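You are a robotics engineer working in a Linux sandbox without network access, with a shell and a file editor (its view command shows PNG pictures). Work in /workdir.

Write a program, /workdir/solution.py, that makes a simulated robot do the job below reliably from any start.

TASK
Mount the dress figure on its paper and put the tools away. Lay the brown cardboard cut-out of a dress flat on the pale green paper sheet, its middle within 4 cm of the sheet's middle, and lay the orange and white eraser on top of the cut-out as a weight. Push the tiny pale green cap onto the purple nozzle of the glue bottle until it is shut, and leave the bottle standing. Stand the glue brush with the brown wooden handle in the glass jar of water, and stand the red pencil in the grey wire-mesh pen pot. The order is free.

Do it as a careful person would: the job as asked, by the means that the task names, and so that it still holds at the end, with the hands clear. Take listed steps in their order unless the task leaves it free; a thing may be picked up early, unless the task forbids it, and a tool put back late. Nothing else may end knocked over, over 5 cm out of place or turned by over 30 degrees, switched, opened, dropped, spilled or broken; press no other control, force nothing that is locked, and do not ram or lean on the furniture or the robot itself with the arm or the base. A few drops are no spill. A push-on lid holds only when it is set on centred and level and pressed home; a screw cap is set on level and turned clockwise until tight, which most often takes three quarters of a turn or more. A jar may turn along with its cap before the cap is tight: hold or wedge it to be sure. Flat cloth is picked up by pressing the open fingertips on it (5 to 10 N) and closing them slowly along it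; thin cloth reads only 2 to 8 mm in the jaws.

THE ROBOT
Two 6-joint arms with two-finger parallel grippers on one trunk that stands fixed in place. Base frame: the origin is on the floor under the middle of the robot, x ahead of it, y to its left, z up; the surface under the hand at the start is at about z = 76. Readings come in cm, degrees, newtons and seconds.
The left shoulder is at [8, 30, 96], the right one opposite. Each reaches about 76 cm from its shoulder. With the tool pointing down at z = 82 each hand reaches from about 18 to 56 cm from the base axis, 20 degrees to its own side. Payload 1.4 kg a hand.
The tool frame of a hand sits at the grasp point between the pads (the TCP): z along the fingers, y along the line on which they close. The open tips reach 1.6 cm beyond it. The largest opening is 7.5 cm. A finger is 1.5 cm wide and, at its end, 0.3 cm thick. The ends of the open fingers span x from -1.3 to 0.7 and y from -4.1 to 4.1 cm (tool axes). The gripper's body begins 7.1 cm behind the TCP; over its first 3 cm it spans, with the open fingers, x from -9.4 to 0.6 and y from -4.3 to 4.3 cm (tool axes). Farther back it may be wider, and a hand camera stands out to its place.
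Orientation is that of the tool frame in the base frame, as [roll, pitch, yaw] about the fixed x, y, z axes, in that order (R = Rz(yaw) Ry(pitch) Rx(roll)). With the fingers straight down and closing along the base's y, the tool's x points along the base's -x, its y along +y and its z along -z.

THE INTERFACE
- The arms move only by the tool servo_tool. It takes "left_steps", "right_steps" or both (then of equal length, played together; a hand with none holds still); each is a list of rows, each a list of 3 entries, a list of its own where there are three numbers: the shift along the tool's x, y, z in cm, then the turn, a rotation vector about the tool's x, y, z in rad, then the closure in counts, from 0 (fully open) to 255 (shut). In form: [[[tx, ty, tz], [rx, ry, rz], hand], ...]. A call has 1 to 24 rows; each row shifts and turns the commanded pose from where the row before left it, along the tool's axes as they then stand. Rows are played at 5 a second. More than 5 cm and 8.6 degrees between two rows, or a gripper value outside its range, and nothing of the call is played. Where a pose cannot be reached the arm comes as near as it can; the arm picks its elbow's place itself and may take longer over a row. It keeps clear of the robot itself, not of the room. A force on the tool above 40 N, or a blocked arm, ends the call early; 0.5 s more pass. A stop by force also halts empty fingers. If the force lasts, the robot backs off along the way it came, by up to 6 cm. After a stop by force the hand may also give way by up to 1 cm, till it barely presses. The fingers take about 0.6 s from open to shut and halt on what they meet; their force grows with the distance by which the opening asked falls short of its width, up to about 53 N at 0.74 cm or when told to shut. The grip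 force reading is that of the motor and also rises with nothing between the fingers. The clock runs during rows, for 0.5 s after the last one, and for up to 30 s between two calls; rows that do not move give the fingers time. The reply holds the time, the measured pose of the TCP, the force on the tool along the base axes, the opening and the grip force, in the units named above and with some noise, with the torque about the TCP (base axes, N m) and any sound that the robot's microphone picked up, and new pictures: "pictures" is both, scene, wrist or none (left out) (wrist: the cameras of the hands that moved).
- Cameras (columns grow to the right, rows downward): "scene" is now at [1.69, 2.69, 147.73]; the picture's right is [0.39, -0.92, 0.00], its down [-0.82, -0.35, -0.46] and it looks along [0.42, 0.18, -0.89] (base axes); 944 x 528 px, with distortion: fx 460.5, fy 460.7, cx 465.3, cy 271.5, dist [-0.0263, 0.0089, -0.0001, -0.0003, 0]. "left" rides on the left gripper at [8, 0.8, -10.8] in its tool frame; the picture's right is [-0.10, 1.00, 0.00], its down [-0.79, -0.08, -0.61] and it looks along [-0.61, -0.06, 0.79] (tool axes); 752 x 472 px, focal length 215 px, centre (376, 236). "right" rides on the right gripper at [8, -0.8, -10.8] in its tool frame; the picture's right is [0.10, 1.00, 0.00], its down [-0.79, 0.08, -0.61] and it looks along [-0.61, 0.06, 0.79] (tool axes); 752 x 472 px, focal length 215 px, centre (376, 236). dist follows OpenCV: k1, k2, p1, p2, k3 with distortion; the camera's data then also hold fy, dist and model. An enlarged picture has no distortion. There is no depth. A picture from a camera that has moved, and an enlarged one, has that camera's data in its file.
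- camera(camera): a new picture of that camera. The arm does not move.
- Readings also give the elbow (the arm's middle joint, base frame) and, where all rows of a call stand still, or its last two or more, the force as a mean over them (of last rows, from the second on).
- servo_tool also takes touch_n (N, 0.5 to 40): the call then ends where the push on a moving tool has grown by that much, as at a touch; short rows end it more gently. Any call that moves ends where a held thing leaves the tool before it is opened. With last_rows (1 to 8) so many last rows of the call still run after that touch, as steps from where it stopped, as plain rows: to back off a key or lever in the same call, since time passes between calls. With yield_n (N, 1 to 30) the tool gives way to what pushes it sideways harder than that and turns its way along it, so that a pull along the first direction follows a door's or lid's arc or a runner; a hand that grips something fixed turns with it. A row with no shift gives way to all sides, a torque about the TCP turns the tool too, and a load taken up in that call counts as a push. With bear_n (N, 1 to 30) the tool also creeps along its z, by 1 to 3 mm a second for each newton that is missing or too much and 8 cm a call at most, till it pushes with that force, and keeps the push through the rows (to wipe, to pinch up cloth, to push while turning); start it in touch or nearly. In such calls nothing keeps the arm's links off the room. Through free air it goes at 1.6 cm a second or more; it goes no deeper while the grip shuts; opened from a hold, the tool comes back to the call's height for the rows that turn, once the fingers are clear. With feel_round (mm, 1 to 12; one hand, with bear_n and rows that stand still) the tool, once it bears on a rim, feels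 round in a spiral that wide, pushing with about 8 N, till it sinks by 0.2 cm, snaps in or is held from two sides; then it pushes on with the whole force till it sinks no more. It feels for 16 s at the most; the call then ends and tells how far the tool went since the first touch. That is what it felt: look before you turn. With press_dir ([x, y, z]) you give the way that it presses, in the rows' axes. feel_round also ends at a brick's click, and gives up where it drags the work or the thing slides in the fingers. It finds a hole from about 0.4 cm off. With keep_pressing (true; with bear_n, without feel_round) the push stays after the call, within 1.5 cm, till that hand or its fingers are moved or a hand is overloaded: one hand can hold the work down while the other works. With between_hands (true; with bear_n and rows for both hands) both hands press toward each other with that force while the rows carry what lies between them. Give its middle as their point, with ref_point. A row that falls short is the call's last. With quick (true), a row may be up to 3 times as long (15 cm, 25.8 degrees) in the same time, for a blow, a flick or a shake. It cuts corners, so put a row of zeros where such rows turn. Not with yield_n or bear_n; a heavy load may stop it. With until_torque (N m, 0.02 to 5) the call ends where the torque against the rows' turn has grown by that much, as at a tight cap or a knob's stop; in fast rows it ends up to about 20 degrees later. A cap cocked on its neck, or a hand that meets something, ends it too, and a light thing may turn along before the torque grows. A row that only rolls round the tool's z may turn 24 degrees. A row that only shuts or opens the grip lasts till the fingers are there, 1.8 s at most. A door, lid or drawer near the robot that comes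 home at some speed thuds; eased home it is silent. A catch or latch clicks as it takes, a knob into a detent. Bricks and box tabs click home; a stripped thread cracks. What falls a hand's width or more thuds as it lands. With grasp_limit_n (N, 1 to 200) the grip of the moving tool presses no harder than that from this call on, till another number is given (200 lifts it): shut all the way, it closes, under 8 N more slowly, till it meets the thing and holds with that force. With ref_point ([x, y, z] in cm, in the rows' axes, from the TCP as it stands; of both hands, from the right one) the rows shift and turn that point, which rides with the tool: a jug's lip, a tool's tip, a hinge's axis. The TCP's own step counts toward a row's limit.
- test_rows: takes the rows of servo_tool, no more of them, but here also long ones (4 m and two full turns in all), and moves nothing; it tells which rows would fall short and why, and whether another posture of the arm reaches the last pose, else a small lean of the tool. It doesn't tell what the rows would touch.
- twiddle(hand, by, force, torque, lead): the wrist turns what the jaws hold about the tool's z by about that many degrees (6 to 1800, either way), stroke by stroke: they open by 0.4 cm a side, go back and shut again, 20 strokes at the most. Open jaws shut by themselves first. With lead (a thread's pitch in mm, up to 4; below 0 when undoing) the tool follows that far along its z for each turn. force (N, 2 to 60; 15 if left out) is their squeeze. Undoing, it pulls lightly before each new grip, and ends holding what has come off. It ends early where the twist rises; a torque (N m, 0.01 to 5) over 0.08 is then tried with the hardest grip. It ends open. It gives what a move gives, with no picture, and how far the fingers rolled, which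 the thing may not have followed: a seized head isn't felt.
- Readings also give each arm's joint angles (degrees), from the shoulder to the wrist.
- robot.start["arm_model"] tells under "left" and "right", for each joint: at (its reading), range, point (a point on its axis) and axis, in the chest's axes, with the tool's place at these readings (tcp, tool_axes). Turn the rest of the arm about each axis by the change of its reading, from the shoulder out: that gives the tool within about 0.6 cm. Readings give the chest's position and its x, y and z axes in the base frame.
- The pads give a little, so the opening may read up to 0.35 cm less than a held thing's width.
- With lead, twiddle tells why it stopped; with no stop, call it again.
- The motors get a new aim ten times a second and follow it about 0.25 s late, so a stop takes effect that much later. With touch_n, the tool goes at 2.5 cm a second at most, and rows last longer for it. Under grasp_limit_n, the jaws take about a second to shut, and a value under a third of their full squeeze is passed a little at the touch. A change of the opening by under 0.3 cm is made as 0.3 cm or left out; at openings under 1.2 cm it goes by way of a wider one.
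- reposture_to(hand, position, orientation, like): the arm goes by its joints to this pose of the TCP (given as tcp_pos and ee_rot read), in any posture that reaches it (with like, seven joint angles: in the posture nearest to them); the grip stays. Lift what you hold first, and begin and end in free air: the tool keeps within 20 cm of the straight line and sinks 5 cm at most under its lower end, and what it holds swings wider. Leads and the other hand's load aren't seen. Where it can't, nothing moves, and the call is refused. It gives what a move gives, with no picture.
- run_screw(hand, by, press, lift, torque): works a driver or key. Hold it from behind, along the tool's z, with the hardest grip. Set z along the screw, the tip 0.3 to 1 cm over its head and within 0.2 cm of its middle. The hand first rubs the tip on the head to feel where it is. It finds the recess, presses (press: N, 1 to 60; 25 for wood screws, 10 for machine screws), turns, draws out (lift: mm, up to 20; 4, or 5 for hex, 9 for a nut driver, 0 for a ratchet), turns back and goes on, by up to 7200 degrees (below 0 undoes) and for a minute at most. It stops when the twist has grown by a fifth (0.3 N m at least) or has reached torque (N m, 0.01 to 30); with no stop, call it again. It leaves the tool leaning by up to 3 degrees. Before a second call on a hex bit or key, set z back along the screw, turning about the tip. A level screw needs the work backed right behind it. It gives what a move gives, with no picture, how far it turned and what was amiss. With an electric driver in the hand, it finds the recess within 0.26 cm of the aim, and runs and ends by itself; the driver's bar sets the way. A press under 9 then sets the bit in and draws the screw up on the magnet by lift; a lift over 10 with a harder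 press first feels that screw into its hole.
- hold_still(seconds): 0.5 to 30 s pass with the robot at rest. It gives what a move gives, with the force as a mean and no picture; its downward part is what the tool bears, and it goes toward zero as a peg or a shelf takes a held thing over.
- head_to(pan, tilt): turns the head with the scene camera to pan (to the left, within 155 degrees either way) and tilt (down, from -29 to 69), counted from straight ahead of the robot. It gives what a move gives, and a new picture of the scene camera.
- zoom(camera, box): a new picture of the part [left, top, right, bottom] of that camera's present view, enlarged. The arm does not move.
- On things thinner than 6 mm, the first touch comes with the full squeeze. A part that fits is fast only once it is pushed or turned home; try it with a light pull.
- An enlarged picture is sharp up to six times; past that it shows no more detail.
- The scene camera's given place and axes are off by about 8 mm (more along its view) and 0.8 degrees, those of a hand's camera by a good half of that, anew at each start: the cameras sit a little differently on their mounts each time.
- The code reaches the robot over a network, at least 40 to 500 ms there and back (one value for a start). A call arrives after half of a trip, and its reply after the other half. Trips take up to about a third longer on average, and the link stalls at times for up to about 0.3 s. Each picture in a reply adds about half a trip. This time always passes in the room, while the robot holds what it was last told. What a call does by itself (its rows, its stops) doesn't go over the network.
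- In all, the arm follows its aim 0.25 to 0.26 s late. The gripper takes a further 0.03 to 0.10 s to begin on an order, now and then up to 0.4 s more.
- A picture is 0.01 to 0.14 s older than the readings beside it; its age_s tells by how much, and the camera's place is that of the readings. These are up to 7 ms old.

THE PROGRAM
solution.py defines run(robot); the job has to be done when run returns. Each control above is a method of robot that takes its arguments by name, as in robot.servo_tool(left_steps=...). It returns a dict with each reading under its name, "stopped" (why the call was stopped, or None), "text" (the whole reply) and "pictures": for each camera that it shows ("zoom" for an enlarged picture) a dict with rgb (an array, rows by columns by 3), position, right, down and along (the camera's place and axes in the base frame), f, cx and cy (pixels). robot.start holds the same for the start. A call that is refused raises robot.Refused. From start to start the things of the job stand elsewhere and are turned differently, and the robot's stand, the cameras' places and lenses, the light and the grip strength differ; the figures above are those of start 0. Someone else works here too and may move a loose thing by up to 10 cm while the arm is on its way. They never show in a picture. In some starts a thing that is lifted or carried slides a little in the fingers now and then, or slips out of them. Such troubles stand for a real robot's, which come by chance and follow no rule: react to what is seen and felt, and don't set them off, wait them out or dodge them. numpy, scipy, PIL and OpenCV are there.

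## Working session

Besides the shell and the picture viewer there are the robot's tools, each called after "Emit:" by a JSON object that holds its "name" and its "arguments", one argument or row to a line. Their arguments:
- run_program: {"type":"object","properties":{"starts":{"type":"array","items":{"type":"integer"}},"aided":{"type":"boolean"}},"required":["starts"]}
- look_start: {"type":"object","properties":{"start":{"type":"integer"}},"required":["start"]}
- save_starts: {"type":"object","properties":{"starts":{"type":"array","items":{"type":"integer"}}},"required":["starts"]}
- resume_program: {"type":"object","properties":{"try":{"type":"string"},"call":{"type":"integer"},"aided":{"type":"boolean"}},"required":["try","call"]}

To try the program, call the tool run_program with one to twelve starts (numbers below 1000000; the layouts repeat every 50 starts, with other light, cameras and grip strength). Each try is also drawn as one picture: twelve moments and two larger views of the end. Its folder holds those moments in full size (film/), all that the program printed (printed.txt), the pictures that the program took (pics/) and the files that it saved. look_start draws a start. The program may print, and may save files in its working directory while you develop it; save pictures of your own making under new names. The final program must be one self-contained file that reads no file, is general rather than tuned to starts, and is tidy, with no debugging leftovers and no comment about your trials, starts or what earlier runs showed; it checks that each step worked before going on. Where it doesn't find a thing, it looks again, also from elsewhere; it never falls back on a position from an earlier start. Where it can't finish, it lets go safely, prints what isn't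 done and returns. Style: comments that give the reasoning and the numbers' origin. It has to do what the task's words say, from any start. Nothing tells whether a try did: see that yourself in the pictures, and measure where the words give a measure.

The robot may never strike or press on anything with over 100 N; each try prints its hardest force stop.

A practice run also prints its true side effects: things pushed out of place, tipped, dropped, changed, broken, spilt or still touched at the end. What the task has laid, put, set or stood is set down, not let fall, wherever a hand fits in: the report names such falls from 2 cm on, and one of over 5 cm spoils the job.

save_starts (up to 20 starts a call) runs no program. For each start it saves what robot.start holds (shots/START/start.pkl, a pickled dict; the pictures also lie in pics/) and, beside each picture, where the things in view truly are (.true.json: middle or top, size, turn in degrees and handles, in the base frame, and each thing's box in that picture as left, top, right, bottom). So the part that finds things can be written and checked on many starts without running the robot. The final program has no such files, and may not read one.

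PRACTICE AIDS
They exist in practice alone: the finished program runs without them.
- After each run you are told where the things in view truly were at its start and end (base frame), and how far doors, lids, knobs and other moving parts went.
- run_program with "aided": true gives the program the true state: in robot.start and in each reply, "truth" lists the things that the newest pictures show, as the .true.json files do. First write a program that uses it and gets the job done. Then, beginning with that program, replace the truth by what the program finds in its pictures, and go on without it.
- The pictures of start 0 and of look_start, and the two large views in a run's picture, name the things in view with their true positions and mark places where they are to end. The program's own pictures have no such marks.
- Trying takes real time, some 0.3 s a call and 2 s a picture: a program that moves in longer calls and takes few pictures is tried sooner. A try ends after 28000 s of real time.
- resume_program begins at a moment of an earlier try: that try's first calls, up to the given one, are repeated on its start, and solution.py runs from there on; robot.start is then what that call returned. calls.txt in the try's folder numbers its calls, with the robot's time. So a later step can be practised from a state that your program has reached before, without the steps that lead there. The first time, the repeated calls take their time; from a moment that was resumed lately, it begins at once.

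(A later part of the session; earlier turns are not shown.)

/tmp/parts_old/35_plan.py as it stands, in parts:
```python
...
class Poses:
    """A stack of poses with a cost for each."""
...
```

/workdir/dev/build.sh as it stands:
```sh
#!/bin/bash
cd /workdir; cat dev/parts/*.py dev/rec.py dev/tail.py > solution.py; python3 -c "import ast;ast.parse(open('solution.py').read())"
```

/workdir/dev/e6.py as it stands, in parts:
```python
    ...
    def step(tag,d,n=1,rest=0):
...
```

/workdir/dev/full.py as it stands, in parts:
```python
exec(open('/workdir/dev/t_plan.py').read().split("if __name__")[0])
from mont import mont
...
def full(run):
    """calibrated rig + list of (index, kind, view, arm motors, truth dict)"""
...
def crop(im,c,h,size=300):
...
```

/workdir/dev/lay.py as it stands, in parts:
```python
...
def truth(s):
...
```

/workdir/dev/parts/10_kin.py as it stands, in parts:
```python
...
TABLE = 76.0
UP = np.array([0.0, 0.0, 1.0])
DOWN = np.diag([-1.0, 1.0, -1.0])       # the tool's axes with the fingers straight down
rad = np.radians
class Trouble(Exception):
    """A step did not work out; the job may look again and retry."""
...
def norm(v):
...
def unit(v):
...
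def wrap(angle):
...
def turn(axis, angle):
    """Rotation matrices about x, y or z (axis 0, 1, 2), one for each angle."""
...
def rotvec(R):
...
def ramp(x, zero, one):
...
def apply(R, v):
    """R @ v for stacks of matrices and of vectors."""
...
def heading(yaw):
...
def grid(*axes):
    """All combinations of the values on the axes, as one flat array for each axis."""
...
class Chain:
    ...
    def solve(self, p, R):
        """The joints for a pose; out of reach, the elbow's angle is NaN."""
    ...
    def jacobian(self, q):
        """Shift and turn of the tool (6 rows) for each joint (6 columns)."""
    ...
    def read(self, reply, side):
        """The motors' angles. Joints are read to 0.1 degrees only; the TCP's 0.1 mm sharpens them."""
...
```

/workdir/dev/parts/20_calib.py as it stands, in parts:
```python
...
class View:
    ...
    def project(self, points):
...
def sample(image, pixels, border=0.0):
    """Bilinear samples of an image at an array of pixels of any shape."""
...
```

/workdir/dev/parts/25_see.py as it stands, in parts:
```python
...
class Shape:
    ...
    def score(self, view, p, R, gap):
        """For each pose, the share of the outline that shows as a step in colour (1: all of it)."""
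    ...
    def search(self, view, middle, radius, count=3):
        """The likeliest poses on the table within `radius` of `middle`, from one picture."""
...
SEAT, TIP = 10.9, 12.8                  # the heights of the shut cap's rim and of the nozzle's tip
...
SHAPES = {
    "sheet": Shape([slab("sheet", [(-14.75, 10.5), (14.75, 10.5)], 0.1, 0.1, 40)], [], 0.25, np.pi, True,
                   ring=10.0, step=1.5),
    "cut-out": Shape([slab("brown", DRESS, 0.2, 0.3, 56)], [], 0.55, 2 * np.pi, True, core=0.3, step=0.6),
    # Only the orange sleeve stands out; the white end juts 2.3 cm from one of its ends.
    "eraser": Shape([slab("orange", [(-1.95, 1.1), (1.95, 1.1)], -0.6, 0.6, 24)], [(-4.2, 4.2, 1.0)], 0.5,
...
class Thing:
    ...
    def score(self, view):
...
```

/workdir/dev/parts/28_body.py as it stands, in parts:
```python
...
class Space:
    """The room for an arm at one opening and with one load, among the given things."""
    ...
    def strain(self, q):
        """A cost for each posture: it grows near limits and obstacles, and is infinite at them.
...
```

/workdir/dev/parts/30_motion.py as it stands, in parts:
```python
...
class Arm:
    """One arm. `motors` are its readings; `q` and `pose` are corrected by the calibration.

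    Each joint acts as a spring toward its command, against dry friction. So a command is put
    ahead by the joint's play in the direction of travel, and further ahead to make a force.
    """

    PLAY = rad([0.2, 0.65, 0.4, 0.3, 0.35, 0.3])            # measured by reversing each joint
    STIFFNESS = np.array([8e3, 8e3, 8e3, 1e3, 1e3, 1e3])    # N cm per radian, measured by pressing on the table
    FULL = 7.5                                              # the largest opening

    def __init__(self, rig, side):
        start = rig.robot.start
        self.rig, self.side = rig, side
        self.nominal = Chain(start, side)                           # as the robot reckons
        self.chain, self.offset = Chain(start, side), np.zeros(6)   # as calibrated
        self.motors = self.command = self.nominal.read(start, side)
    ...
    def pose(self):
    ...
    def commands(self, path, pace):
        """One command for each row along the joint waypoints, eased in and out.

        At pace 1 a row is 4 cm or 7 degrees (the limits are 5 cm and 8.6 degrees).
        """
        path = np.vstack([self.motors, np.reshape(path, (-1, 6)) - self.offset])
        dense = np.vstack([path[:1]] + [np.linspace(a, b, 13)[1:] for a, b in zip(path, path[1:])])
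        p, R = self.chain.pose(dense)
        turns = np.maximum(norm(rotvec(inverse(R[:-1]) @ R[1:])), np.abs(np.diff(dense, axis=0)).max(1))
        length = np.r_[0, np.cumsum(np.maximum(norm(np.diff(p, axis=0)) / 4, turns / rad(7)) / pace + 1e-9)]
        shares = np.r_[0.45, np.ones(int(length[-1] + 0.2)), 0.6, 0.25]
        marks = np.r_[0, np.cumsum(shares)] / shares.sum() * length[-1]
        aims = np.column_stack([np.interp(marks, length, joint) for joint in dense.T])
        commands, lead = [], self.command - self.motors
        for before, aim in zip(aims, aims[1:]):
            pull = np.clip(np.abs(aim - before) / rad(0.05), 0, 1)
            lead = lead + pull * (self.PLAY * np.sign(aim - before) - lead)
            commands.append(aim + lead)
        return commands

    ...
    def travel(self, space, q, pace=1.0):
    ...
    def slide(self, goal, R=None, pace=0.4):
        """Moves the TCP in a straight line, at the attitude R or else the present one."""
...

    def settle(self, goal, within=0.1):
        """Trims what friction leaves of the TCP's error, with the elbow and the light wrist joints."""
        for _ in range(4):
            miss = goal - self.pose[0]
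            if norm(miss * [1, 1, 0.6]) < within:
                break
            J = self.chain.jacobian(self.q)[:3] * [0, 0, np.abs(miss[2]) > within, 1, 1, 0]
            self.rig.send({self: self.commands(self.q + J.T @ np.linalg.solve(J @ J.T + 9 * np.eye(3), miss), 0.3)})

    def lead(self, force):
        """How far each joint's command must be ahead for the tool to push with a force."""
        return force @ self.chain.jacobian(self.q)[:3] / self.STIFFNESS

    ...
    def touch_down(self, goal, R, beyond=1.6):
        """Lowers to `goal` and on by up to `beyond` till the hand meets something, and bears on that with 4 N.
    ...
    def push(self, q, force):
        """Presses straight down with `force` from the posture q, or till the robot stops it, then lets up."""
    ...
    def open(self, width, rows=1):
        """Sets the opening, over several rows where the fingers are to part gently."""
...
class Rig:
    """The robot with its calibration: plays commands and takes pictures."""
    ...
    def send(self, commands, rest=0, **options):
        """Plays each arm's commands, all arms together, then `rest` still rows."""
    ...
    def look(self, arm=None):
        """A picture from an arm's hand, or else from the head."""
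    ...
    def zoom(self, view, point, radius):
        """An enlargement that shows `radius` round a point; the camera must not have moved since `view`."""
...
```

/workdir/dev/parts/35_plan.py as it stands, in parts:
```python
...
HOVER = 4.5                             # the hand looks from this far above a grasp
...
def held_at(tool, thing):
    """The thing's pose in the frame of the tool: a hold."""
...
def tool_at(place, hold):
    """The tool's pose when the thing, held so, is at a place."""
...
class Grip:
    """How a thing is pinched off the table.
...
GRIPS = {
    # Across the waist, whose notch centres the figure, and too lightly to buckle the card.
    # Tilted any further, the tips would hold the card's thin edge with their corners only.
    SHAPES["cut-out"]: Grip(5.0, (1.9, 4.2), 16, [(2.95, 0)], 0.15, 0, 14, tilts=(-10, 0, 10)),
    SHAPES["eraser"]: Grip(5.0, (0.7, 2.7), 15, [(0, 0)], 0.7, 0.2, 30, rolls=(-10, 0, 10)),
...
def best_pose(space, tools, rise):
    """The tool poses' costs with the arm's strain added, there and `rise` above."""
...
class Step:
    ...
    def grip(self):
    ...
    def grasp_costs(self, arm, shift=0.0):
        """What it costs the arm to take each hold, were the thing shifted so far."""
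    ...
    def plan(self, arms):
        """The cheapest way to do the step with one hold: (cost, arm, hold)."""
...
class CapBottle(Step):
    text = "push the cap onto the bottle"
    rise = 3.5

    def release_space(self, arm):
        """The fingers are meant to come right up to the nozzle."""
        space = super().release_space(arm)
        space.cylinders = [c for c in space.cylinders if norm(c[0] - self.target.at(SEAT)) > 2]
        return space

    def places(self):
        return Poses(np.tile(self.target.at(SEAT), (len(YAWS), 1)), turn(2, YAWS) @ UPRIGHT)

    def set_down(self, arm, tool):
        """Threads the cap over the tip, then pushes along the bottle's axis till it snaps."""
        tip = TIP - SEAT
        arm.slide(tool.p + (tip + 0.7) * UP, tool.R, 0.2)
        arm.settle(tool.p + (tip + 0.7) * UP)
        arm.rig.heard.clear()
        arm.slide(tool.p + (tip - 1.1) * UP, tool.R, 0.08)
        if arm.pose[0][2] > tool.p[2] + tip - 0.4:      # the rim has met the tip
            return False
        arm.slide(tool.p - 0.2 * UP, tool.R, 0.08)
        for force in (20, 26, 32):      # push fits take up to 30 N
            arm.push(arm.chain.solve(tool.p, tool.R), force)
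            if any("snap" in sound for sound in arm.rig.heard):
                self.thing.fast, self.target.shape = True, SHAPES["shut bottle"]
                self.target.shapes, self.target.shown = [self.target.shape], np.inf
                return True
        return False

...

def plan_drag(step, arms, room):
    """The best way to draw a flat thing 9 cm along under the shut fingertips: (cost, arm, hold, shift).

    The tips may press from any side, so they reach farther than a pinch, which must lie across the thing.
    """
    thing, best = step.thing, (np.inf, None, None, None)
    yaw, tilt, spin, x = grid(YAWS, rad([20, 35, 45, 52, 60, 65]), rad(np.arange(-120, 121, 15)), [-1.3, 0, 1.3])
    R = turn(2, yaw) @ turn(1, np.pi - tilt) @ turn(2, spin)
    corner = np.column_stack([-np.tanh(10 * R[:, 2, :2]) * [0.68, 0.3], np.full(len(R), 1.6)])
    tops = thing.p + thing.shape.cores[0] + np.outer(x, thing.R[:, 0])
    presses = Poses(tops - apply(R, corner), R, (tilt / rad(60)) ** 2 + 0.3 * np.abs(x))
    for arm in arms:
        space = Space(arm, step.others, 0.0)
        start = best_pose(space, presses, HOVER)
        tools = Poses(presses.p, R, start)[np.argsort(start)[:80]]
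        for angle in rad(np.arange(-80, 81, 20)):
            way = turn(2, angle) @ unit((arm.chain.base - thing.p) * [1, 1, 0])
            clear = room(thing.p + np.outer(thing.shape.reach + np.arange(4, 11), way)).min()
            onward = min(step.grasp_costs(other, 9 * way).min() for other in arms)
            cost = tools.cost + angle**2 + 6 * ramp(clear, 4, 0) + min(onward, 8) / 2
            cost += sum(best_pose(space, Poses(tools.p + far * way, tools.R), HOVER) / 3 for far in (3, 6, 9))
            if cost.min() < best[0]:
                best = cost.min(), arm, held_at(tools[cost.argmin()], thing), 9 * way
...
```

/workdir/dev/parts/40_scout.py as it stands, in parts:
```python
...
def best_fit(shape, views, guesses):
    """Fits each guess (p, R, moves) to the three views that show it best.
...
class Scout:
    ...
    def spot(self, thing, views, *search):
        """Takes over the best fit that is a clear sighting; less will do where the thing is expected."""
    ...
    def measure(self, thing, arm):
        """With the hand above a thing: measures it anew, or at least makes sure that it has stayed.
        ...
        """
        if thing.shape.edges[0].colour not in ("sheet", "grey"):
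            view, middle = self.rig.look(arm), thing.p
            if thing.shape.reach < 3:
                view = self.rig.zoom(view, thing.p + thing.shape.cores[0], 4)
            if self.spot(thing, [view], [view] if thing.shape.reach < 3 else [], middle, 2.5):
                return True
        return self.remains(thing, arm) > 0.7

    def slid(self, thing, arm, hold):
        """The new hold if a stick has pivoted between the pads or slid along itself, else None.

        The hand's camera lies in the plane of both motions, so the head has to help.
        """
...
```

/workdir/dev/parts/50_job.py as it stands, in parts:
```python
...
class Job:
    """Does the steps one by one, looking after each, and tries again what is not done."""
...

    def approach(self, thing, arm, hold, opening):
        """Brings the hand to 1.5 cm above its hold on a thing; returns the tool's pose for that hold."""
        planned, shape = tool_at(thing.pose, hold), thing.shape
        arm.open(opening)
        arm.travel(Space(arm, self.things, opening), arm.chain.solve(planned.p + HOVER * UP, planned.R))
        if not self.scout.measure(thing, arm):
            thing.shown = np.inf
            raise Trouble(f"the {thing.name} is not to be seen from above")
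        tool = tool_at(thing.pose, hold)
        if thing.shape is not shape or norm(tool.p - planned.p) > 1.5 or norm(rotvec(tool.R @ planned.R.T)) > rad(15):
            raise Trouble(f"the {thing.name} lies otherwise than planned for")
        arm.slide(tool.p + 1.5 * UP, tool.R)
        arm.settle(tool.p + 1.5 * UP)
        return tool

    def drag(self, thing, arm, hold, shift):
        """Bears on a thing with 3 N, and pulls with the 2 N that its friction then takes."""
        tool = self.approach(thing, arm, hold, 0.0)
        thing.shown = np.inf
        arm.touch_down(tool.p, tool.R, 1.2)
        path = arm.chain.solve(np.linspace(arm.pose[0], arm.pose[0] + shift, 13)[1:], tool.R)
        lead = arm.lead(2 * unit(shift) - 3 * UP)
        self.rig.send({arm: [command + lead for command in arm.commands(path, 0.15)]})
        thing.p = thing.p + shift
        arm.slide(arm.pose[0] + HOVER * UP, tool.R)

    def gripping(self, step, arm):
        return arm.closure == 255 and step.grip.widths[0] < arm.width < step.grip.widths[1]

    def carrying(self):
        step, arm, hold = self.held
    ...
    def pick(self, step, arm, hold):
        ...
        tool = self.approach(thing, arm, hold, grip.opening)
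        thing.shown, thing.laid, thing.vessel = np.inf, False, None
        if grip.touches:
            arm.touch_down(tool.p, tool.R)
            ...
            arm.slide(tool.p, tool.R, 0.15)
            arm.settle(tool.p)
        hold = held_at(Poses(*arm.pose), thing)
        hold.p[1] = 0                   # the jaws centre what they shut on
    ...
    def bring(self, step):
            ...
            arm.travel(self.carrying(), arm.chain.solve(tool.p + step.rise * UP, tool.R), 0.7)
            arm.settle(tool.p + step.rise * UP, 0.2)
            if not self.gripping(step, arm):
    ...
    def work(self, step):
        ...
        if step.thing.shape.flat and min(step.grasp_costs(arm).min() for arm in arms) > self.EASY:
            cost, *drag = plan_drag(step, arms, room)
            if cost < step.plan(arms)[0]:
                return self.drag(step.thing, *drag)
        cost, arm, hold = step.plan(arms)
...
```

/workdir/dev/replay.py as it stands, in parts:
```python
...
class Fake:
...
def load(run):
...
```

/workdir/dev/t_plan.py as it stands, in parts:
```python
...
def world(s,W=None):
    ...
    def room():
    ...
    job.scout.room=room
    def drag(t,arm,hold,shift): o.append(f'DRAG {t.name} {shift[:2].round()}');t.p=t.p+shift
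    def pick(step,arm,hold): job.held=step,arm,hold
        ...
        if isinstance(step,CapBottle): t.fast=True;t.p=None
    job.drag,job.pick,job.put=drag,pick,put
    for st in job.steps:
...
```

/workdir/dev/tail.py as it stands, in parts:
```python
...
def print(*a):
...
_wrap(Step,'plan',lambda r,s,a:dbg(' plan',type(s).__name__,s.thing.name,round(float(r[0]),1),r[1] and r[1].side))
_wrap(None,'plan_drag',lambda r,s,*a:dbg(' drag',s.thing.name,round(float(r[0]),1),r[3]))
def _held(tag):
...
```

View /tmp/a.png

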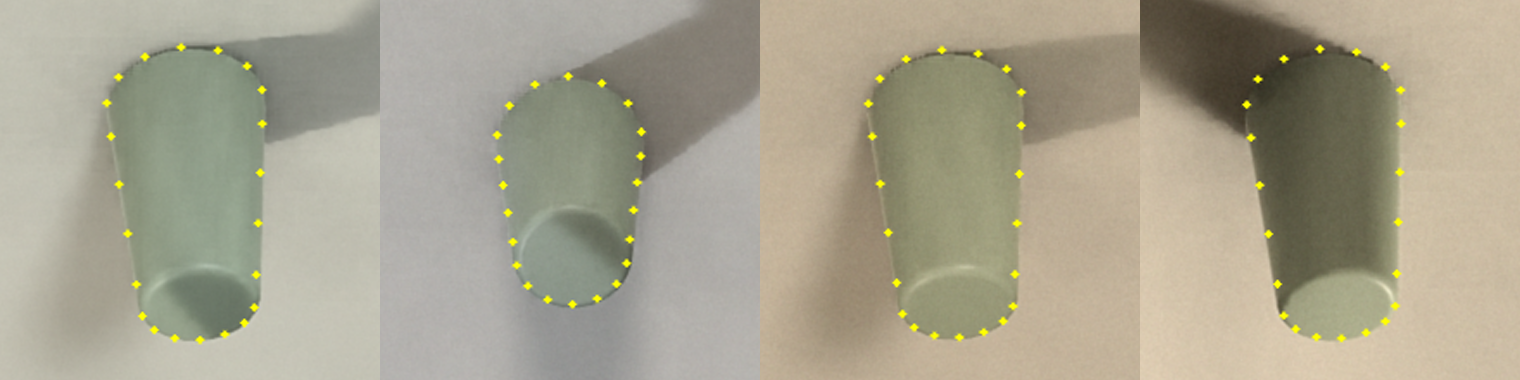

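```bash
cd /workdir; python3 - <<'E'
def sub(f,a,b,n=1):
    s=open('dev/parts/'+f).read();assert s.count(a)>=1,(f,a);open('dev/parts/'+f,'w').write(s.replace(a,b) if n==0 else s.replace(a,b,n))
def between(f,a,b,new):
    s=open('dev/parts/'+f).read();i=s.index(a);j=s.index(b,i) if b else len(s);open('dev/parts/'+f,'w').write(s[:i]+new+s[j:])
open('dev/ed.py','w').write('''def sub(f,a,b,n=1):
    s=open('/workdir/dev/parts/'+f).read();assert s.count(a)>=1,(f,a);open('/workdir/dev/parts/'+f,'w').write(s.replace(a,b) if n==0 else s.replace(a,b,n))
def between(f,a,b,new):
    s=open('/workdir/dev/parts/'+f).read();i=s.index(a);j=s.index(b,i) if b else len(s);open('/workdir/dev/parts/'+f,'w').write(s[:i]+new+s[j:])
''')
sub('30_motion.py','''        commands, lead = [], self.command - self.motors
''','''        commands, lead = [], np.zeros(6)        # a joint that is to stand still is left slack, so that it cannot jerk
''')
between('30_motion.py','    def settle(self','    def lead(self','''    def inch(self, goal, R=None, pace=0.3):
        """A short, exact move. A heavy joint that would move too little to break free is left alone,
        and the lighter ones make up for it, which turns the tool by a degree or two.
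        """
        q, free = self.chain.solve(goal, self.pose[1] if R is None else R), np.array([1, 1, 1, 1, 1, 0])
        if not np.isfinite(q).all():
            raise Trouble("the arm cannot reach along its way")
        for joint, least in self.STICKY:
            if abs(q[joint] - self.q[joint]) < least:
                q[joint], free[joint] = self.q[joint], 0
                J = self.chain.jacobian(q)[:3] * free
                q += J.T @ np.linalg.solve(J @ J.T + 25 * np.eye(3), goal - self.chain.pose(q)[0])
        self.rig.send({self: self.commands(q, pace)})

    def settle(self, goal, across, upward):
        """Trims what friction leaves of the TCP's error, till it is within the two tolerances."""
        for _ in range(4):
            miss = goal - self.pose[0]
            if abs(miss[2]) > upward:
                self.inch(goal)
            elif norm(miss[:2]) > across:
                self.inch(goal - miss[2] * UP)

''')
sub('30_motion.py','''    STIFFNESS =''','''    STICKY = [(1, rad(0.7)), (0, rad(0.35)), (2, rad(0.5))]     # joints, and the least moves that they follow
    STIFFNESS =''')
between('35_plan.py','        tip = TIP - SEAT','        for force in','''        # Tilted jaws squeeze the cap away from the hand's camera, and seen from there its distance is the least
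        # certain: so each new try aims a little nearer or farther.
        away = unit(-tool.R[:, 0] * [1, 1, 0])
        seat, tip = tool.p - away * (0.14 - 0.8 * tool.R[2, 0] + next(self.aims)), TIP - SEAT
        arm.inch(seat + (tip + 0.7) * UP, tool.R)
        arm.settle(seat + (tip + 0.7) * UP, 0.1, 0.3)
        arm.rig.heard.clear()
        arm.inch(seat + (tip - 1.2) * UP, pace=0.08)
        if arm.pose[0][2] > seat[2] + tip - 0.45:       # the rim has met the tip
            return False
''')
sub('35_plan.py','''            arm.push(arm.chain.solve(tool.p, tool.R), force)''','''            arm.push(arm.chain.solve(seat, tool.R), force)''')
sub('35_plan.py','''    rise = 3.5

''','''    rise = 3.5

    def __init__(self, thing, target, things):
        super().__init__(thing, target, things)
        self.aims = itertools.cycle([0.0, 0.4, -0.4])

''')
sub('35_plan.py','''Grip(5.0, (1.9, 4.2), 16, [(2.95, 0)],''','''Grip(5.0, (0.9, 4.2), 16, [(2.95, 0), (-5.8, 0.2)],''')
sub('35_plan.py','''    # Across the waist, whose notch centres the figure, and too lightly''','''    # Across the waist or the stand's stem, and too lightly''')
between('35_plan.py','def plan_drag',None,'''def plan_rake(step, arms, room):
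    """The best way to rake a flat thing nearer with the parted fingertips: (cost, arm, hold, opening, shift).

    The tips go down beyond it, side by side along it. So the hand can lean out over it, as it cannot to pinch it.
    """
    thing, best = step.thing, (np.inf, None)
    length, width, _ = np.abs(thing.shape.edges[0].points).max(0)
    opening, height = min(1.4 * length, 4.5), thing.shape.level + thing.shape.cores[0, 2]
    side, skew, tilt = grid(rad([90, -90]), rad(np.arange(-45, 46, 7.5)), rad(np.arange(0, 49, 8)))
    facing = thing.R @ turn(2, side + skew)
    R = facing @ turn(1, -tilt) @ DOWN
    # The slanting fingers may graze the thing's far edge; 1 cm is for errors.
    beyond = (width + opening / 2 * np.abs(np.sin(skew))) / np.cos(skew) + 0.5 * height * np.tan(tilt) + 1.0
    tips = np.r_[thing.p[:2], TABLE] + beyond[:, None] * facing[..., 0]
    rakes = Poses(tips - R @ [0.68, 0, 1.6], R, (tilt / rad(60)) ** 2 + (skew / rad(40)) ** 2)
    for arm in arms:
        space = Space(arm, step.others, opening)
        start = best_pose(space, rakes, HOVER)
        for k, angle, far in itertools.product(np.argsort(start)[:12], rad([-25, 0, 25]), (5, 9)):
            if start[k] < best[0]:
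                shift = -far * turn(2, angle) @ facing[k, :, 0]
                clear = room(thing.p + shift + np.outer(np.linspace(-length, length, 5), thing.R[:, 0])).min()
                way = Poses(rakes.p[k] + np.outer([0.4, 0.8, 1.2], shift), np.array([R[k]] * 3))
                cost = (start[k] + 3 * angle**2 + 4 * ramp(clear, width + 2.5, width - 0.5)
                        + best_pose(space, way, HOVER).mean()
                        + min(8, *(step.grasp_costs(other, shift).min() for other in arms)) / 2)
                if cost < best[0]:
                    best = cost, arm, held_at(rakes[k], thing), opening, shift
    return best
''')
between('40_scout.py','        if thing.shape.edges[0].colour not in','        return self.remains','''        if thing.shape.edges[0].colour not in ("sheet", "grey"):
            view, before, small = self.rig.look(arm), thing.p, thing.shape.reach < 3
            if small:
                view = self.rig.zoom(view, thing.p + thing.shape.cores[0], 4)
            if self.spot(thing, [view], [view] if small else [], before, 2.5):
                # A glancing view tells the distance badly, as a slight error in height makes a large one there.
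                sight = unit(thing.p + thing.shape.cores[0] - view.p)
                level = unit(sight * [1, 1, 0])
                thing.p = thing.p + level * ((before - thing.p) @ level) * ramp(np.arccos(-sight[2]), rad(55), rad(70))
                thing.shown = thing.score(self.scene)
                return True
''')
between('50_job.py','    def approach(','    def gripping(','''    def approach(self, thing, arm, hold, opening):
        """Brings the hand to 1.5 cm above its hold on a thing; returns the tool's pose for that hold."""
        planned, shape = tool_at(thing.pose, hold), thing.shape
        arm.open(opening)
        arm.travel(Space(arm, self.things, opening), arm.chain.solve(planned.p + HOVER * UP, planned.R))
        if not self.scout.measure(thing, arm):
            thing.shown = np.inf
            raise Trouble(f"the {thing.name} is not to be seen from above")
        tool = tool_at(thing.pose, hold)
        space = Space(arm, [other for other in self.things if other is not thing], opening)
        if (thing.shape is not shape or norm(rotvec(tool.R @ planned.R.T)) > rad(20)
                or not np.isfinite(best_pose(space, tool[None], HOVER))):
            raise Trouble(f"the {thing.name} lies otherwise than planned for")
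        arm.slide(tool.p + 2.0 * UP, tool.R)
        arm.settle(tool.p + 2.0 * UP, 0.15, 0.7)
        thing.shown, thing.laid, thing.vessel = np.inf, False, None
        return tool

    def rake(self, thing, arm, hold, opening, shift):
        """Draws the fingertips along the table, bearing on it with 2 N, up to the thing and on by `shift`."""
        tool = self.approach(thing, arm, hold, opening)
        arm.touch_down(tool.p, tool.R)
        path = arm.chain.solve(np.linspace(arm.pose[0], arm.pose[0] + 1.15 * shift, 13)[1:], tool.R)
        lead = arm.lead(unit(shift) - 2 * UP)
        self.rig.send({arm: [command + lead for command in arm.commands(path, 0.2)]})
        thing.p = thing.p + shift
        arm.slide(arm.pose[0] - 1.5 * unit(shift) + UP, tool.R, 0.2)    # out from over its edge, which could flip it
        arm.slide(arm.pose[0] + HOVER * UP, tool.R)

''')
sub('50_job.py','1.5 cm above its hold','2 cm above its hold')
sub('50_job.py','''        thing.shown, thing.laid, thing.vessel = np.inf, False, None
        if grip.touches:''','''        if grip.touches:''')
sub('50_job.py','''            arm.settle(tool.p)
''','''            arm.settle(tool.p, 0.15, 0.25)
''')
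sub('50_job.py','arm.settle(tool.p + step.rise * UP, 0.2)','arm.settle(tool.p + step.rise * UP, 0.25, 0.6)')
sub('50_job.py','''            cost, *drag = plan_drag(step, arms, room)
            if cost < step.plan(arms)[0]:
                return self.drag(step.thing, *drag)''','''            cost, *rake = plan_rake(step, arms, room)
            if cost < step.plan(arms)[0] + 2:
                return self.rake(step.thing, *rake)''')
s=open('dev/tail.py').read().replace("'plan_drag'","'plan_rake'").replace("round(float(r[0]),1),r[3])","round(float(r[0]),1),r[1] and r[1].side,r[-1])");open('dev/tail.py','w').write(s)
s=open('dev/t_plan.py').read().replace("def drag(t,arm,hold,shift): o.append(f'DRAG {t.name} {shift[:2].round()}')","def drag(t,arm,hold,w,shift): o.append(f'RAKE {t.name} {arm.side[0]} {shift[:2].round()} t{np.degrees(np.arccos(-tool_at(t.pose,hold).R[2,2])):.0f} e{np.degrees(arm.chain.solve(tool_at(t.pose,hold).p,tool_at(t.pose,hold).R)[2]):.0f}')").replace('job.drag,','job.rake,');open('dev/t_plan.py','w').write(s)
E
dev/build.sh; timeout 550 python3 dev/t_plan.py 2>&1 | tail -32
```

```text
0 NONE eraser | undone eraser 2s
3 SetAs brush l 1.8 t20>20 2s
4 RAKE eraser r [-6. -7.] t40 e55 | Stand brush l 3.5 t20>52 1s
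5 SetAs pencil l 0.4 t10>10 3s
6 NONE eraser | undone eraser 2s
7 NONE eraser | undone eraser 2s
8 RAKE cut-out r [-8.  4.] t40 e46 | NONE eraser | undone eraser 2s
10 Stand brush l 3.5 t20>61 1s
11 Weigh eraser r 3.6 t41>41 1s
15 Weigh eraser l 4.5 t41>41 | SetAs brush l 0.5 t0>0 4s
16 SetAs brush l 2.7 t20>20 2s
18 RAKE eraser r [-4. -8.] t40 e48 | SetAs brush l 0.3 t0>0 2s
19 NONE eraser | undone eraser 2s
22 RAKE eraser r [-9. -3.] t40 e45 1s
23 SetAs pencil l 0.4 t10>10 3s
27 SetAs cut-out r 2.1 t0>0 | SetAs brush l 0.3 t0>0 4s
28 Weigh eraser r 4.3 t22>22 1s
29 SetAs cut-out r 2.8 t0>0 | NONE eraser | undone eraser 4s
30 CapBo cap l 6.3 t30>30 | SetAs brush l 0.4 t10>10 7s
33 NONE eraser | undone eraser 2s
34 NONE eraser | undone eraser | Stand pencil l 3.1 t10>82 2s
38 NONE eraser | undone eraser 2s
42 NONE eraser | undone eraser 2s
43 RAKE eraser r [-9. -3.] t40 e51 1s
44 RAKE eraser r [-8. -3.] t32 e40 1s
45 RAKE eraser r [-3. -8.] t40 e48 1s
46 CapBo cap l 6.3 t30>30 5s
48 Weigh eraser r 3.8 t22>22 | SetAs pencil l 0.6 t10>10 4s
49 Weigh eraser r 3.1 t41>41 1s
```

```bash
cd /workdir; cat > /tmp/t7.py <<'E'
exec(open('/workdir/dev/t_plan.py').read().split("if __name__")[0])
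for s in (0,6,7,8,19,33,34,38,42,4,22):
    job=Job(Fake(pickle.load(open(f'/workdir/shots/{s}/start.pkl','rb'))));W=world(s,{t.name:t for t in job.things});e=W['eraser'];o=[]
    for a in job.rig.arms:
        d=(e.p-a.chain.base)[:2];az=np.arctan2(d[1],d[0]);rel=np.degrees(wrap(2*(np.arctan2(e.R[1,0],e.R[0,0])-az))/2)
        near=[(t.name,(turn(2,-az)@(t.p-e.p))[:2].round().astype(int).tolist()) for t in job.things if t.name in('jar','pot','bottle') and norm(t.p-e.p)<18]
        o.append(f'{a.side[0]} {norm(d):.0f} rel{rel:.0f} {near}')
    print(s,e.p[:2].round(),' | '.join(o))
a=job.rig.arms[1];sp=Space(a,[],2.7)
for tilt in (20,30,40,44,48,55,60,65,70):
  o=[]
  for spin in (0,30,45,60,90):
    R=turn(1,-rad(tilt))@DOWN@turn(2,rad(spin));r=np.arange(50,80,.5);p=a.chain.base*[1,1,0]+np.c_[r,0*r,0*r+76.5]-R@[0,0,1.6]
    q=a.chain.solve(p,np.array([R]*len(r)));ok=np.isfinite(sp.strain(q));o.append((r[ok].max(),r[ok&(q[:,2]>rad(30))].max()) if ok.any() else None)
  print(tilt,o)
E
python3 /tmp/t7.py
```

```text
0 [66.  1.] l 66 rel-73 [('pot', [-4, 14]), ('jar', [-6, -5])] | r 67 rel53 [('pot', [9, 12]), ('jar', [-8, 2])]
6 [ 65. -10.] l 71 rel-8 [('jar', [-16, -1])] | r 62 rel-61 [('jar', [-11, 12])]
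7 [57.  1.] l 59 rel-45 [('bottle', [-17, 1]), ('pot', [-7, 8]), ('jar', [-7, -7])] | r 60 rel75 [('bottle', [-7, 15]), ('pot', [3, 9]), ('jar', [-10, 3])]
8 [62. -1.] l 64 rel-63 [('jar', [-9, 7])] | r 63 rel61 [('jar', [1, 11])]
19 [ 76. -19.] l 86 rel-34 [] | r 71 rel-78 []
33 [67. -8.] l 71 rel61 [('jar', [-7, -3])] | r 65 rel9 [('jar', [-6, 4])]
34 [ 72. -20.] l 83 rel-43 [] | r 67 rel-89 []
38 [70. -5.] l 73 rel-39 [('jar', [-13, 2])] | r 68 rel-89 [('jar', [-7, 11])]
42 [71.  3.] l 71 rel-66 [('pot', [-9, 9])] | r 73 rel64 [('pot', [1, 13])]
4 [59. -4.] l 63 rel8 [] | r 59 rel-51 []
22 [ 65. -13.] l 73 rel-43 [('jar', [-15, -4])] | r 61 rel85 [('jar', [-12, 10])]
20 [(np.float64(57.0), np.float64(57.0)), (np.float64(57.5), np.float64(57.5)), (np.float64(58.5), np.float64(58.5)), (np.float64(59.0), np.float64(59.0)), (np.float64(61.0), np.float64(61.0))]
30 [(np.float64(61.5), np.float64(61.5)), (np.float64(62.0), np.float64(62.0)), (np.float64(62.5), np.float64(62.5)), (np.float64(63.5), np.float64(63.5)), (np.float64(65.5), np.float64(65.5))]
40 [(np.float64(66.0), np.float64(66.0)), (np.float64(66.5), np.float64(66.5)), (np.float64(67.0), np.float64(67.0)), (np.float64(67.5), np.float64(67.5)), (np.float64(69.0), np.float64(69.0))]
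44 [(np.float64(67.5), np.float64(67.5)), (np.float64(68.0), np.float64(68.0)), (np.float64(68.5), np.float64(68.5)), (np.float64(69.0), np.float64(69.0)), (np.float64(70.5), np.float64(70.5))]
48 [None, (np.float64(69.5), np.float64(69.5)), (np.float64(70.0), np.float64(69.5)), (np.float64(70.5), np.float64(70.5)), (np.float64(71.5), np.float64(71.5))]
55 [None, None, None, (np.float64(72.5), np.float64(72.5)), (np.float64(73.5), np.float64(73.5))]
60 [None, None, None, None, None]
65 [None, None, None, None, None]
70 [None, None, None, None, None]
```

```bash
cd /workdir; cat > /tmp/t8.py <<'E'
exec(open('/workdir/dev/full.py').read())
ims=[];res=[]
for s in range(50):
    st=pickle.load(open(f'/workdir/shots/{s}/start.pkl','rb'));rig=Rig(Fake(st));v=rig.view(st['pictures']['scene']);T=truth(s)[0]
    if 'eraser' not in T: continue
    t=T['eraser'];sh=SHAPES['eraser'];g=[(p,R,sh.slides) for p,R in sh.search(v,np.array(t['centre']),5)]
    if not g: print(s,'none');continue
    l,c,p,R=best_fit(sh,[v],g)
    if R[:,0]@heading(rad(np.array(t['yaw'])))<0: R=R@turn(2,np.pi)
    x,y=np.meshgrid(np.arange(2.8,4.9,.15),np.arange(-1.7,1.71,.15));o=[]
    light=v.levels[...,0];G=np.hypot(cv2.Sobel(light,-1,1,0),cv2.Sobel(light,-1,0,1))/8
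    for sg in (1,-1):
        P=p+np.stack([sg*x,y,0*x],-1)@R.T;L=sample(light,v.project(P));o+=[L.std(),np.mean(np.minimum(sample(G,v.project(P)),.03))]
    res.append((s,l,*o));
    if s%5==0 or o[1]<1.3*o[3]: ims.append(crop(v.rgb[...,::-1],v.project(p),36,150))
res=np.array(res);np.set_printoptions(precision=3);print(len(res),np.sort(res[:,2]/res[:,4])[:10],np.sort(res[:,3]/res[:,5])[:10]);print(res[res[:,3]<1.3*res[:,5]])
ims+=[ims[0]*0]*(-len(ims)%8);cv2.imwrite('/tmp/a.png',np.vstack([np.hstack(ims[i:i+8]) for i in range(0,len(ims),8)]))
E
python3 /tmp/t8.py
```

```text
50 [0.147 0.185 0.201 0.275 0.362 0.395 0.415 0.438 0.448 0.633] [0.612 0.686 0.742 0.769 0.773 0.833 0.843 0.867 0.884 0.907]
[[ 5.     0.867  0.139  0.023  0.123  0.02 ]
 [ 6.     0.796  0.199  0.022  0.046  0.018]
 [ 8.     0.885  0.204  0.023  0.145  0.018]
 [ 9.     0.854  0.064  0.021  0.095  0.022]
 [10.     0.838  0.054  0.022  0.138  0.023]
 [11.     0.896  0.412  0.027  0.096  0.023]
 [14.     0.824  0.038  0.016  0.259  0.027]
 [16.     0.896  0.19   0.028  0.107  0.024]
 [17.     0.886  0.047  0.022  0.108  0.026]
 [23.     0.838  0.053  0.021  0.194  0.025]
 [30.     0.846  0.037  0.018  0.201  0.027]
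 [31.     0.803  0.113  0.022  0.066  0.02 ]
 [32.     0.873  0.098  0.021  0.27   0.027]
 [33.     0.67   0.156  0.025  0.223  0.027]
 [35.     0.886  0.112  0.025  0.251  0.029]
 [36.     0.794  0.136  0.021  0.083  0.019]
 [37.     0.871  0.06   0.021  0.297  0.024]
 [39.     0.923  0.066  0.019  0.158  0.025]
 [46.     0.881  0.161  0.02   0.231  0.018]
 [47.     0.874  0.143  0.017  0.157  0.022]]
```

View /tmp/a.png

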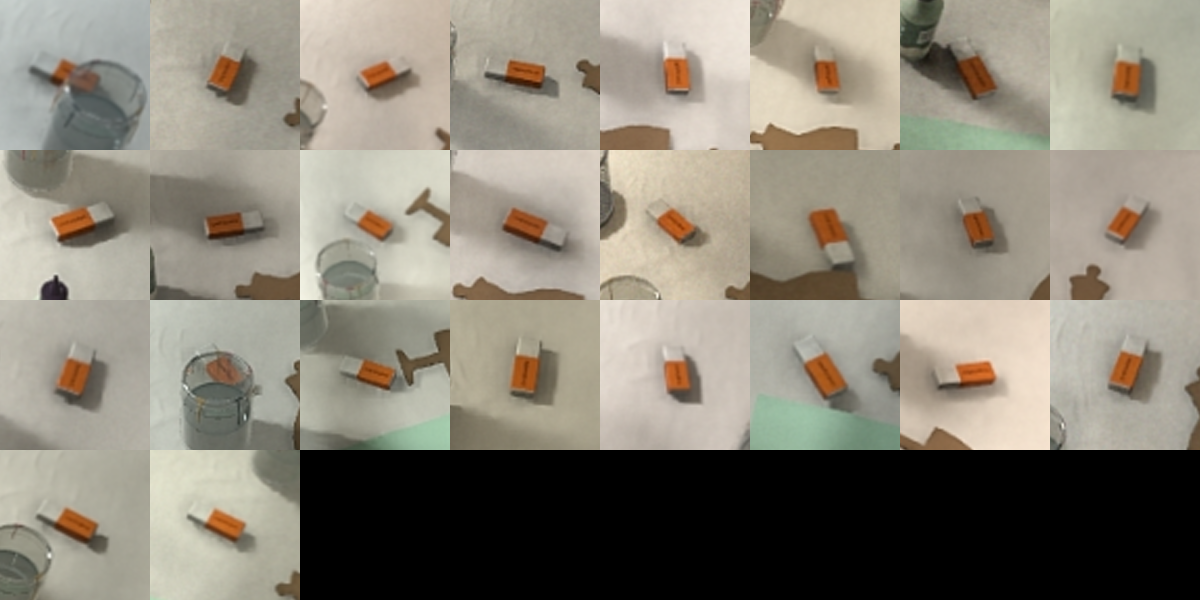

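```bash
cd /workdir; python3 - <<'E'
exec(open('dev/ed.py').read())
between('35_plan.py','def plan_rake',None,'''def plan_rake(step, arms, room):
    """The best way to rake a flat thing along with the shut fingertips: (cost, arm, hold, shift).

    The tips may lean out over it from any side, so they reach farther than a pinch, which must lie across it.
    They go down 1.2 cm behind it or, where they cannot, on its edge or top, and then have to trust to friction.
    """
    thing, best = step.thing, (np.inf, None)
    length, width, _ = np.abs(thing.shape.edges[0].points).max(0)
    for arm, side, skew in itertools.product(arms, rad([90, -90]), rad(np.arange(-50, 51, 12.5))):
        way, out = thing.R @ heading(side + skew), thing.p - arm.chain.base
        yaw, tilt, spin, behind = grid(np.arctan2(out[1], out[0]) + rad(np.arange(-50, 51, 10)),
                                       rad([20, 35, 45, 52, 58, 63]), rad(np.arange(-120, 121, 30)), [-0.6, 0.5, 1.2])
        R = turn(2, yaw) @ turn(1, -tilt) @ DOWN @ turn(2, spin)
        corner = np.column_stack([-np.tanh(10 * R[:, 2, :2]) * [0.68, 0.3], np.full(len(R), 1.6)])
        tips = thing.p - np.outer(width + behind, way) / np.cos(skew)
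        rakes = Poses(tips - apply(R, corner), R, (tilt / rad(60)) ** 2 + (skew / rad(45)) ** 2 + 2 * (1.2 - behind))
        space = Space(arm, step.others, 0.0)
        rakes.cost = best_pose(space, rakes, HOVER)
        rakes = rakes[np.argsort(rakes.cost)[:30]]
        for shift in np.outer([5, 9], way) if rakes.cost[0] < best[0] else []:
            clear = room(thing.p + shift + np.outer(np.linspace(-length, length, 5), thing.R[:, 0])).min()
            # Till a pinch can take it, the thing should at least come nearer.
            onward = min(6 + norm(out + shift) - norm(out), *(step.grasp_costs(other, shift).min() for other in arms))
            cost = rakes.cost + 4 * ramp(clear, width + 2.5, width - 0.5) + max(onward, 0) / 2
            cost += sum(best_pose(space, Poses(rakes.p + share * shift, rakes.R), HOVER) / 3 for share in (0.4, 0.8, 1.2))
            if cost.min() < best[0]:
                best = cost.min(), arm, held_at(rakes[cost.argmin()], thing), shift
    return best
''')
sub('35_plan.py','''            onward = min(6 + norm(out + shift) - norm(out), *(step.grasp_costs(other, shift).min() for other in arms))
            cost = rakes.cost + 4 * ramp(clear, width + 2.5, width - 0.5) + max(onward, 0) / 2
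''','''            onward = min(14 + norm(out + shift) - norm(out), *(step.grasp_costs(other, shift).min() for other in arms))
            cost = rakes.cost + 4 * ramp(clear, width + 2.5, width - 0.5) + onward / 2
''')
sub('50_job.py','''    def rake(self, thing, arm, hold, opening, shift):
        """Draws the fingertips along the table, bearing on it with 2 N, up to the thing and on by `shift`."""
        tool = self.approach(thing, arm, hold, opening)
''','''    def rake(self, thing, arm, hold, shift):
        """Draws the fingertips up to the thing and on by `shift`, bearing down with 2.5 N against 1.5 N of friction."""
        tool = self.approach(thing, arm, hold, 0.0)
''')
sub('50_job.py','arm.lead(unit(shift) - 2 * UP)','arm.lead(1.5 * unit(shift) - 2.5 * UP)')
sub('50_job.py','arm.pose[0] + 1.15 * shift','arm.pose[0] + 1.2 * shift')
sub('50_job.py','''        arm.slide(arm.pose[0] - 1.5 * unit(shift) + UP, tool.R, 0.2)    # out from over its edge, which could flip it
''','')
s=open('dev/t_plan.py').read().replace("hold,w,shift): o.append(f'RAKE {t.name}","hold,shift): o.append(f'RAKE {t.name} b{norm((tool_at(t.pose,hold).p+1.6*tool_at(t.pose,hold).R[:,2]-t.p)[:2]):.1f}");open('dev/t_plan.py','w').write(s)
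E
dev/build.sh; timeout 550 python3 dev/t_plan.py 0 4 6 7 8 18 19 22 33 34 38 42 43 44 45 2>&1 | sed 's/| CapB.*//'
```

```text
0 Mount cut-out r 0.2 t0>0 | NONE eraser | undone eraser 
4 Mount cut-out r 0.0 t0>0 | RAKE eraser b2.5 r [-2. -9.] t20 e46 | Weigh eraser r 0.7 t20>20 
6 Mount cut-out r 0.0 t0>0 | RAKE eraser b2.8 r [-6. -7.] t35 e44 | Weigh eraser r 1.1 t14>14 
7 Mount cut-out r 0.0 t0>0 | RAKE eraser b4.1 r [-4. -8.] t35 e48 | Weigh eraser r 1.1 t14>14 
8 RAKE cut-out b4.7 r [-7.  5.] t20 e49 | Mount cut-out r 0.2 t0>0 | RAKE eraser b2.5 r [-9.  0.] t35 e48 | Weigh eraser r 1.6 t30>30 
18 Mount cut-out r 0.0 t0>0 | RAKE eraser b3.4 r [-7. -5.] t52 e49 | Weigh eraser r 0.1 t10>10 
19 Mount cut-out r 0.0 t0>0 | RAKE eraser b2.5 r [-9. -1.] t58 e44 | RAKE eraser b2.5 r [-8. -3.] t35 e60 | Weigh eraser r 0.6 t10>10 
22 Mount cut-out r 0.0 t0>0 | RAKE eraser b2.8 r [-8. -4.] t45 e51 | Weigh eraser r 1.1 t14>14 
33 Mount cut-out r 1.0 t10>10 | RAKE eraser b2.7 r [ 1. -9.] t58 e39 | Weigh eraser r 2.0 t40>40 
34 Mount cut-out r 0.2 t0>0 | RAKE eraser b2.5 r [-9. -2.] t45 e53 | RAKE eraser b2.6 r [-9. -2.] t20 e49 | Weigh eraser r 0.0 t0>0 
38 Mount cut-out r 0.2 t0>0 | RAKE eraser b2.3 r [-8. -3.] t58 e41 | RAKE eraser b2.9 r [-8. -3.] t35 e52 | Weigh eraser r 0.0 t0>0 
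42 Mount cut-out r 0.7 t10>10 | RAKE eraser b2.2 r [-7. -6.] t58 e32 | RAKE eraser b2.7 r [-8. -4.] t45 e49 | Weigh eraser r 0.7 t10>10 
43 Mount cut-out r 0.2 t0>0 | RAKE eraser b3.0 r [-9. -2.] t45 e46 | Weigh eraser r 0.1 t10>10 
44 Mount cut-out r 0.0 t0>0 | RAKE eraser b2.9 r [-8. -3.] t35 e52 | Weigh eraser r 0.0 t0>0 
45 Mount cut-out r 0.2 t0>0 | RAKE eraser b2.5 r [-2. -9.] t20 e50 | Weigh eraser r 0.7 t20>20 
```

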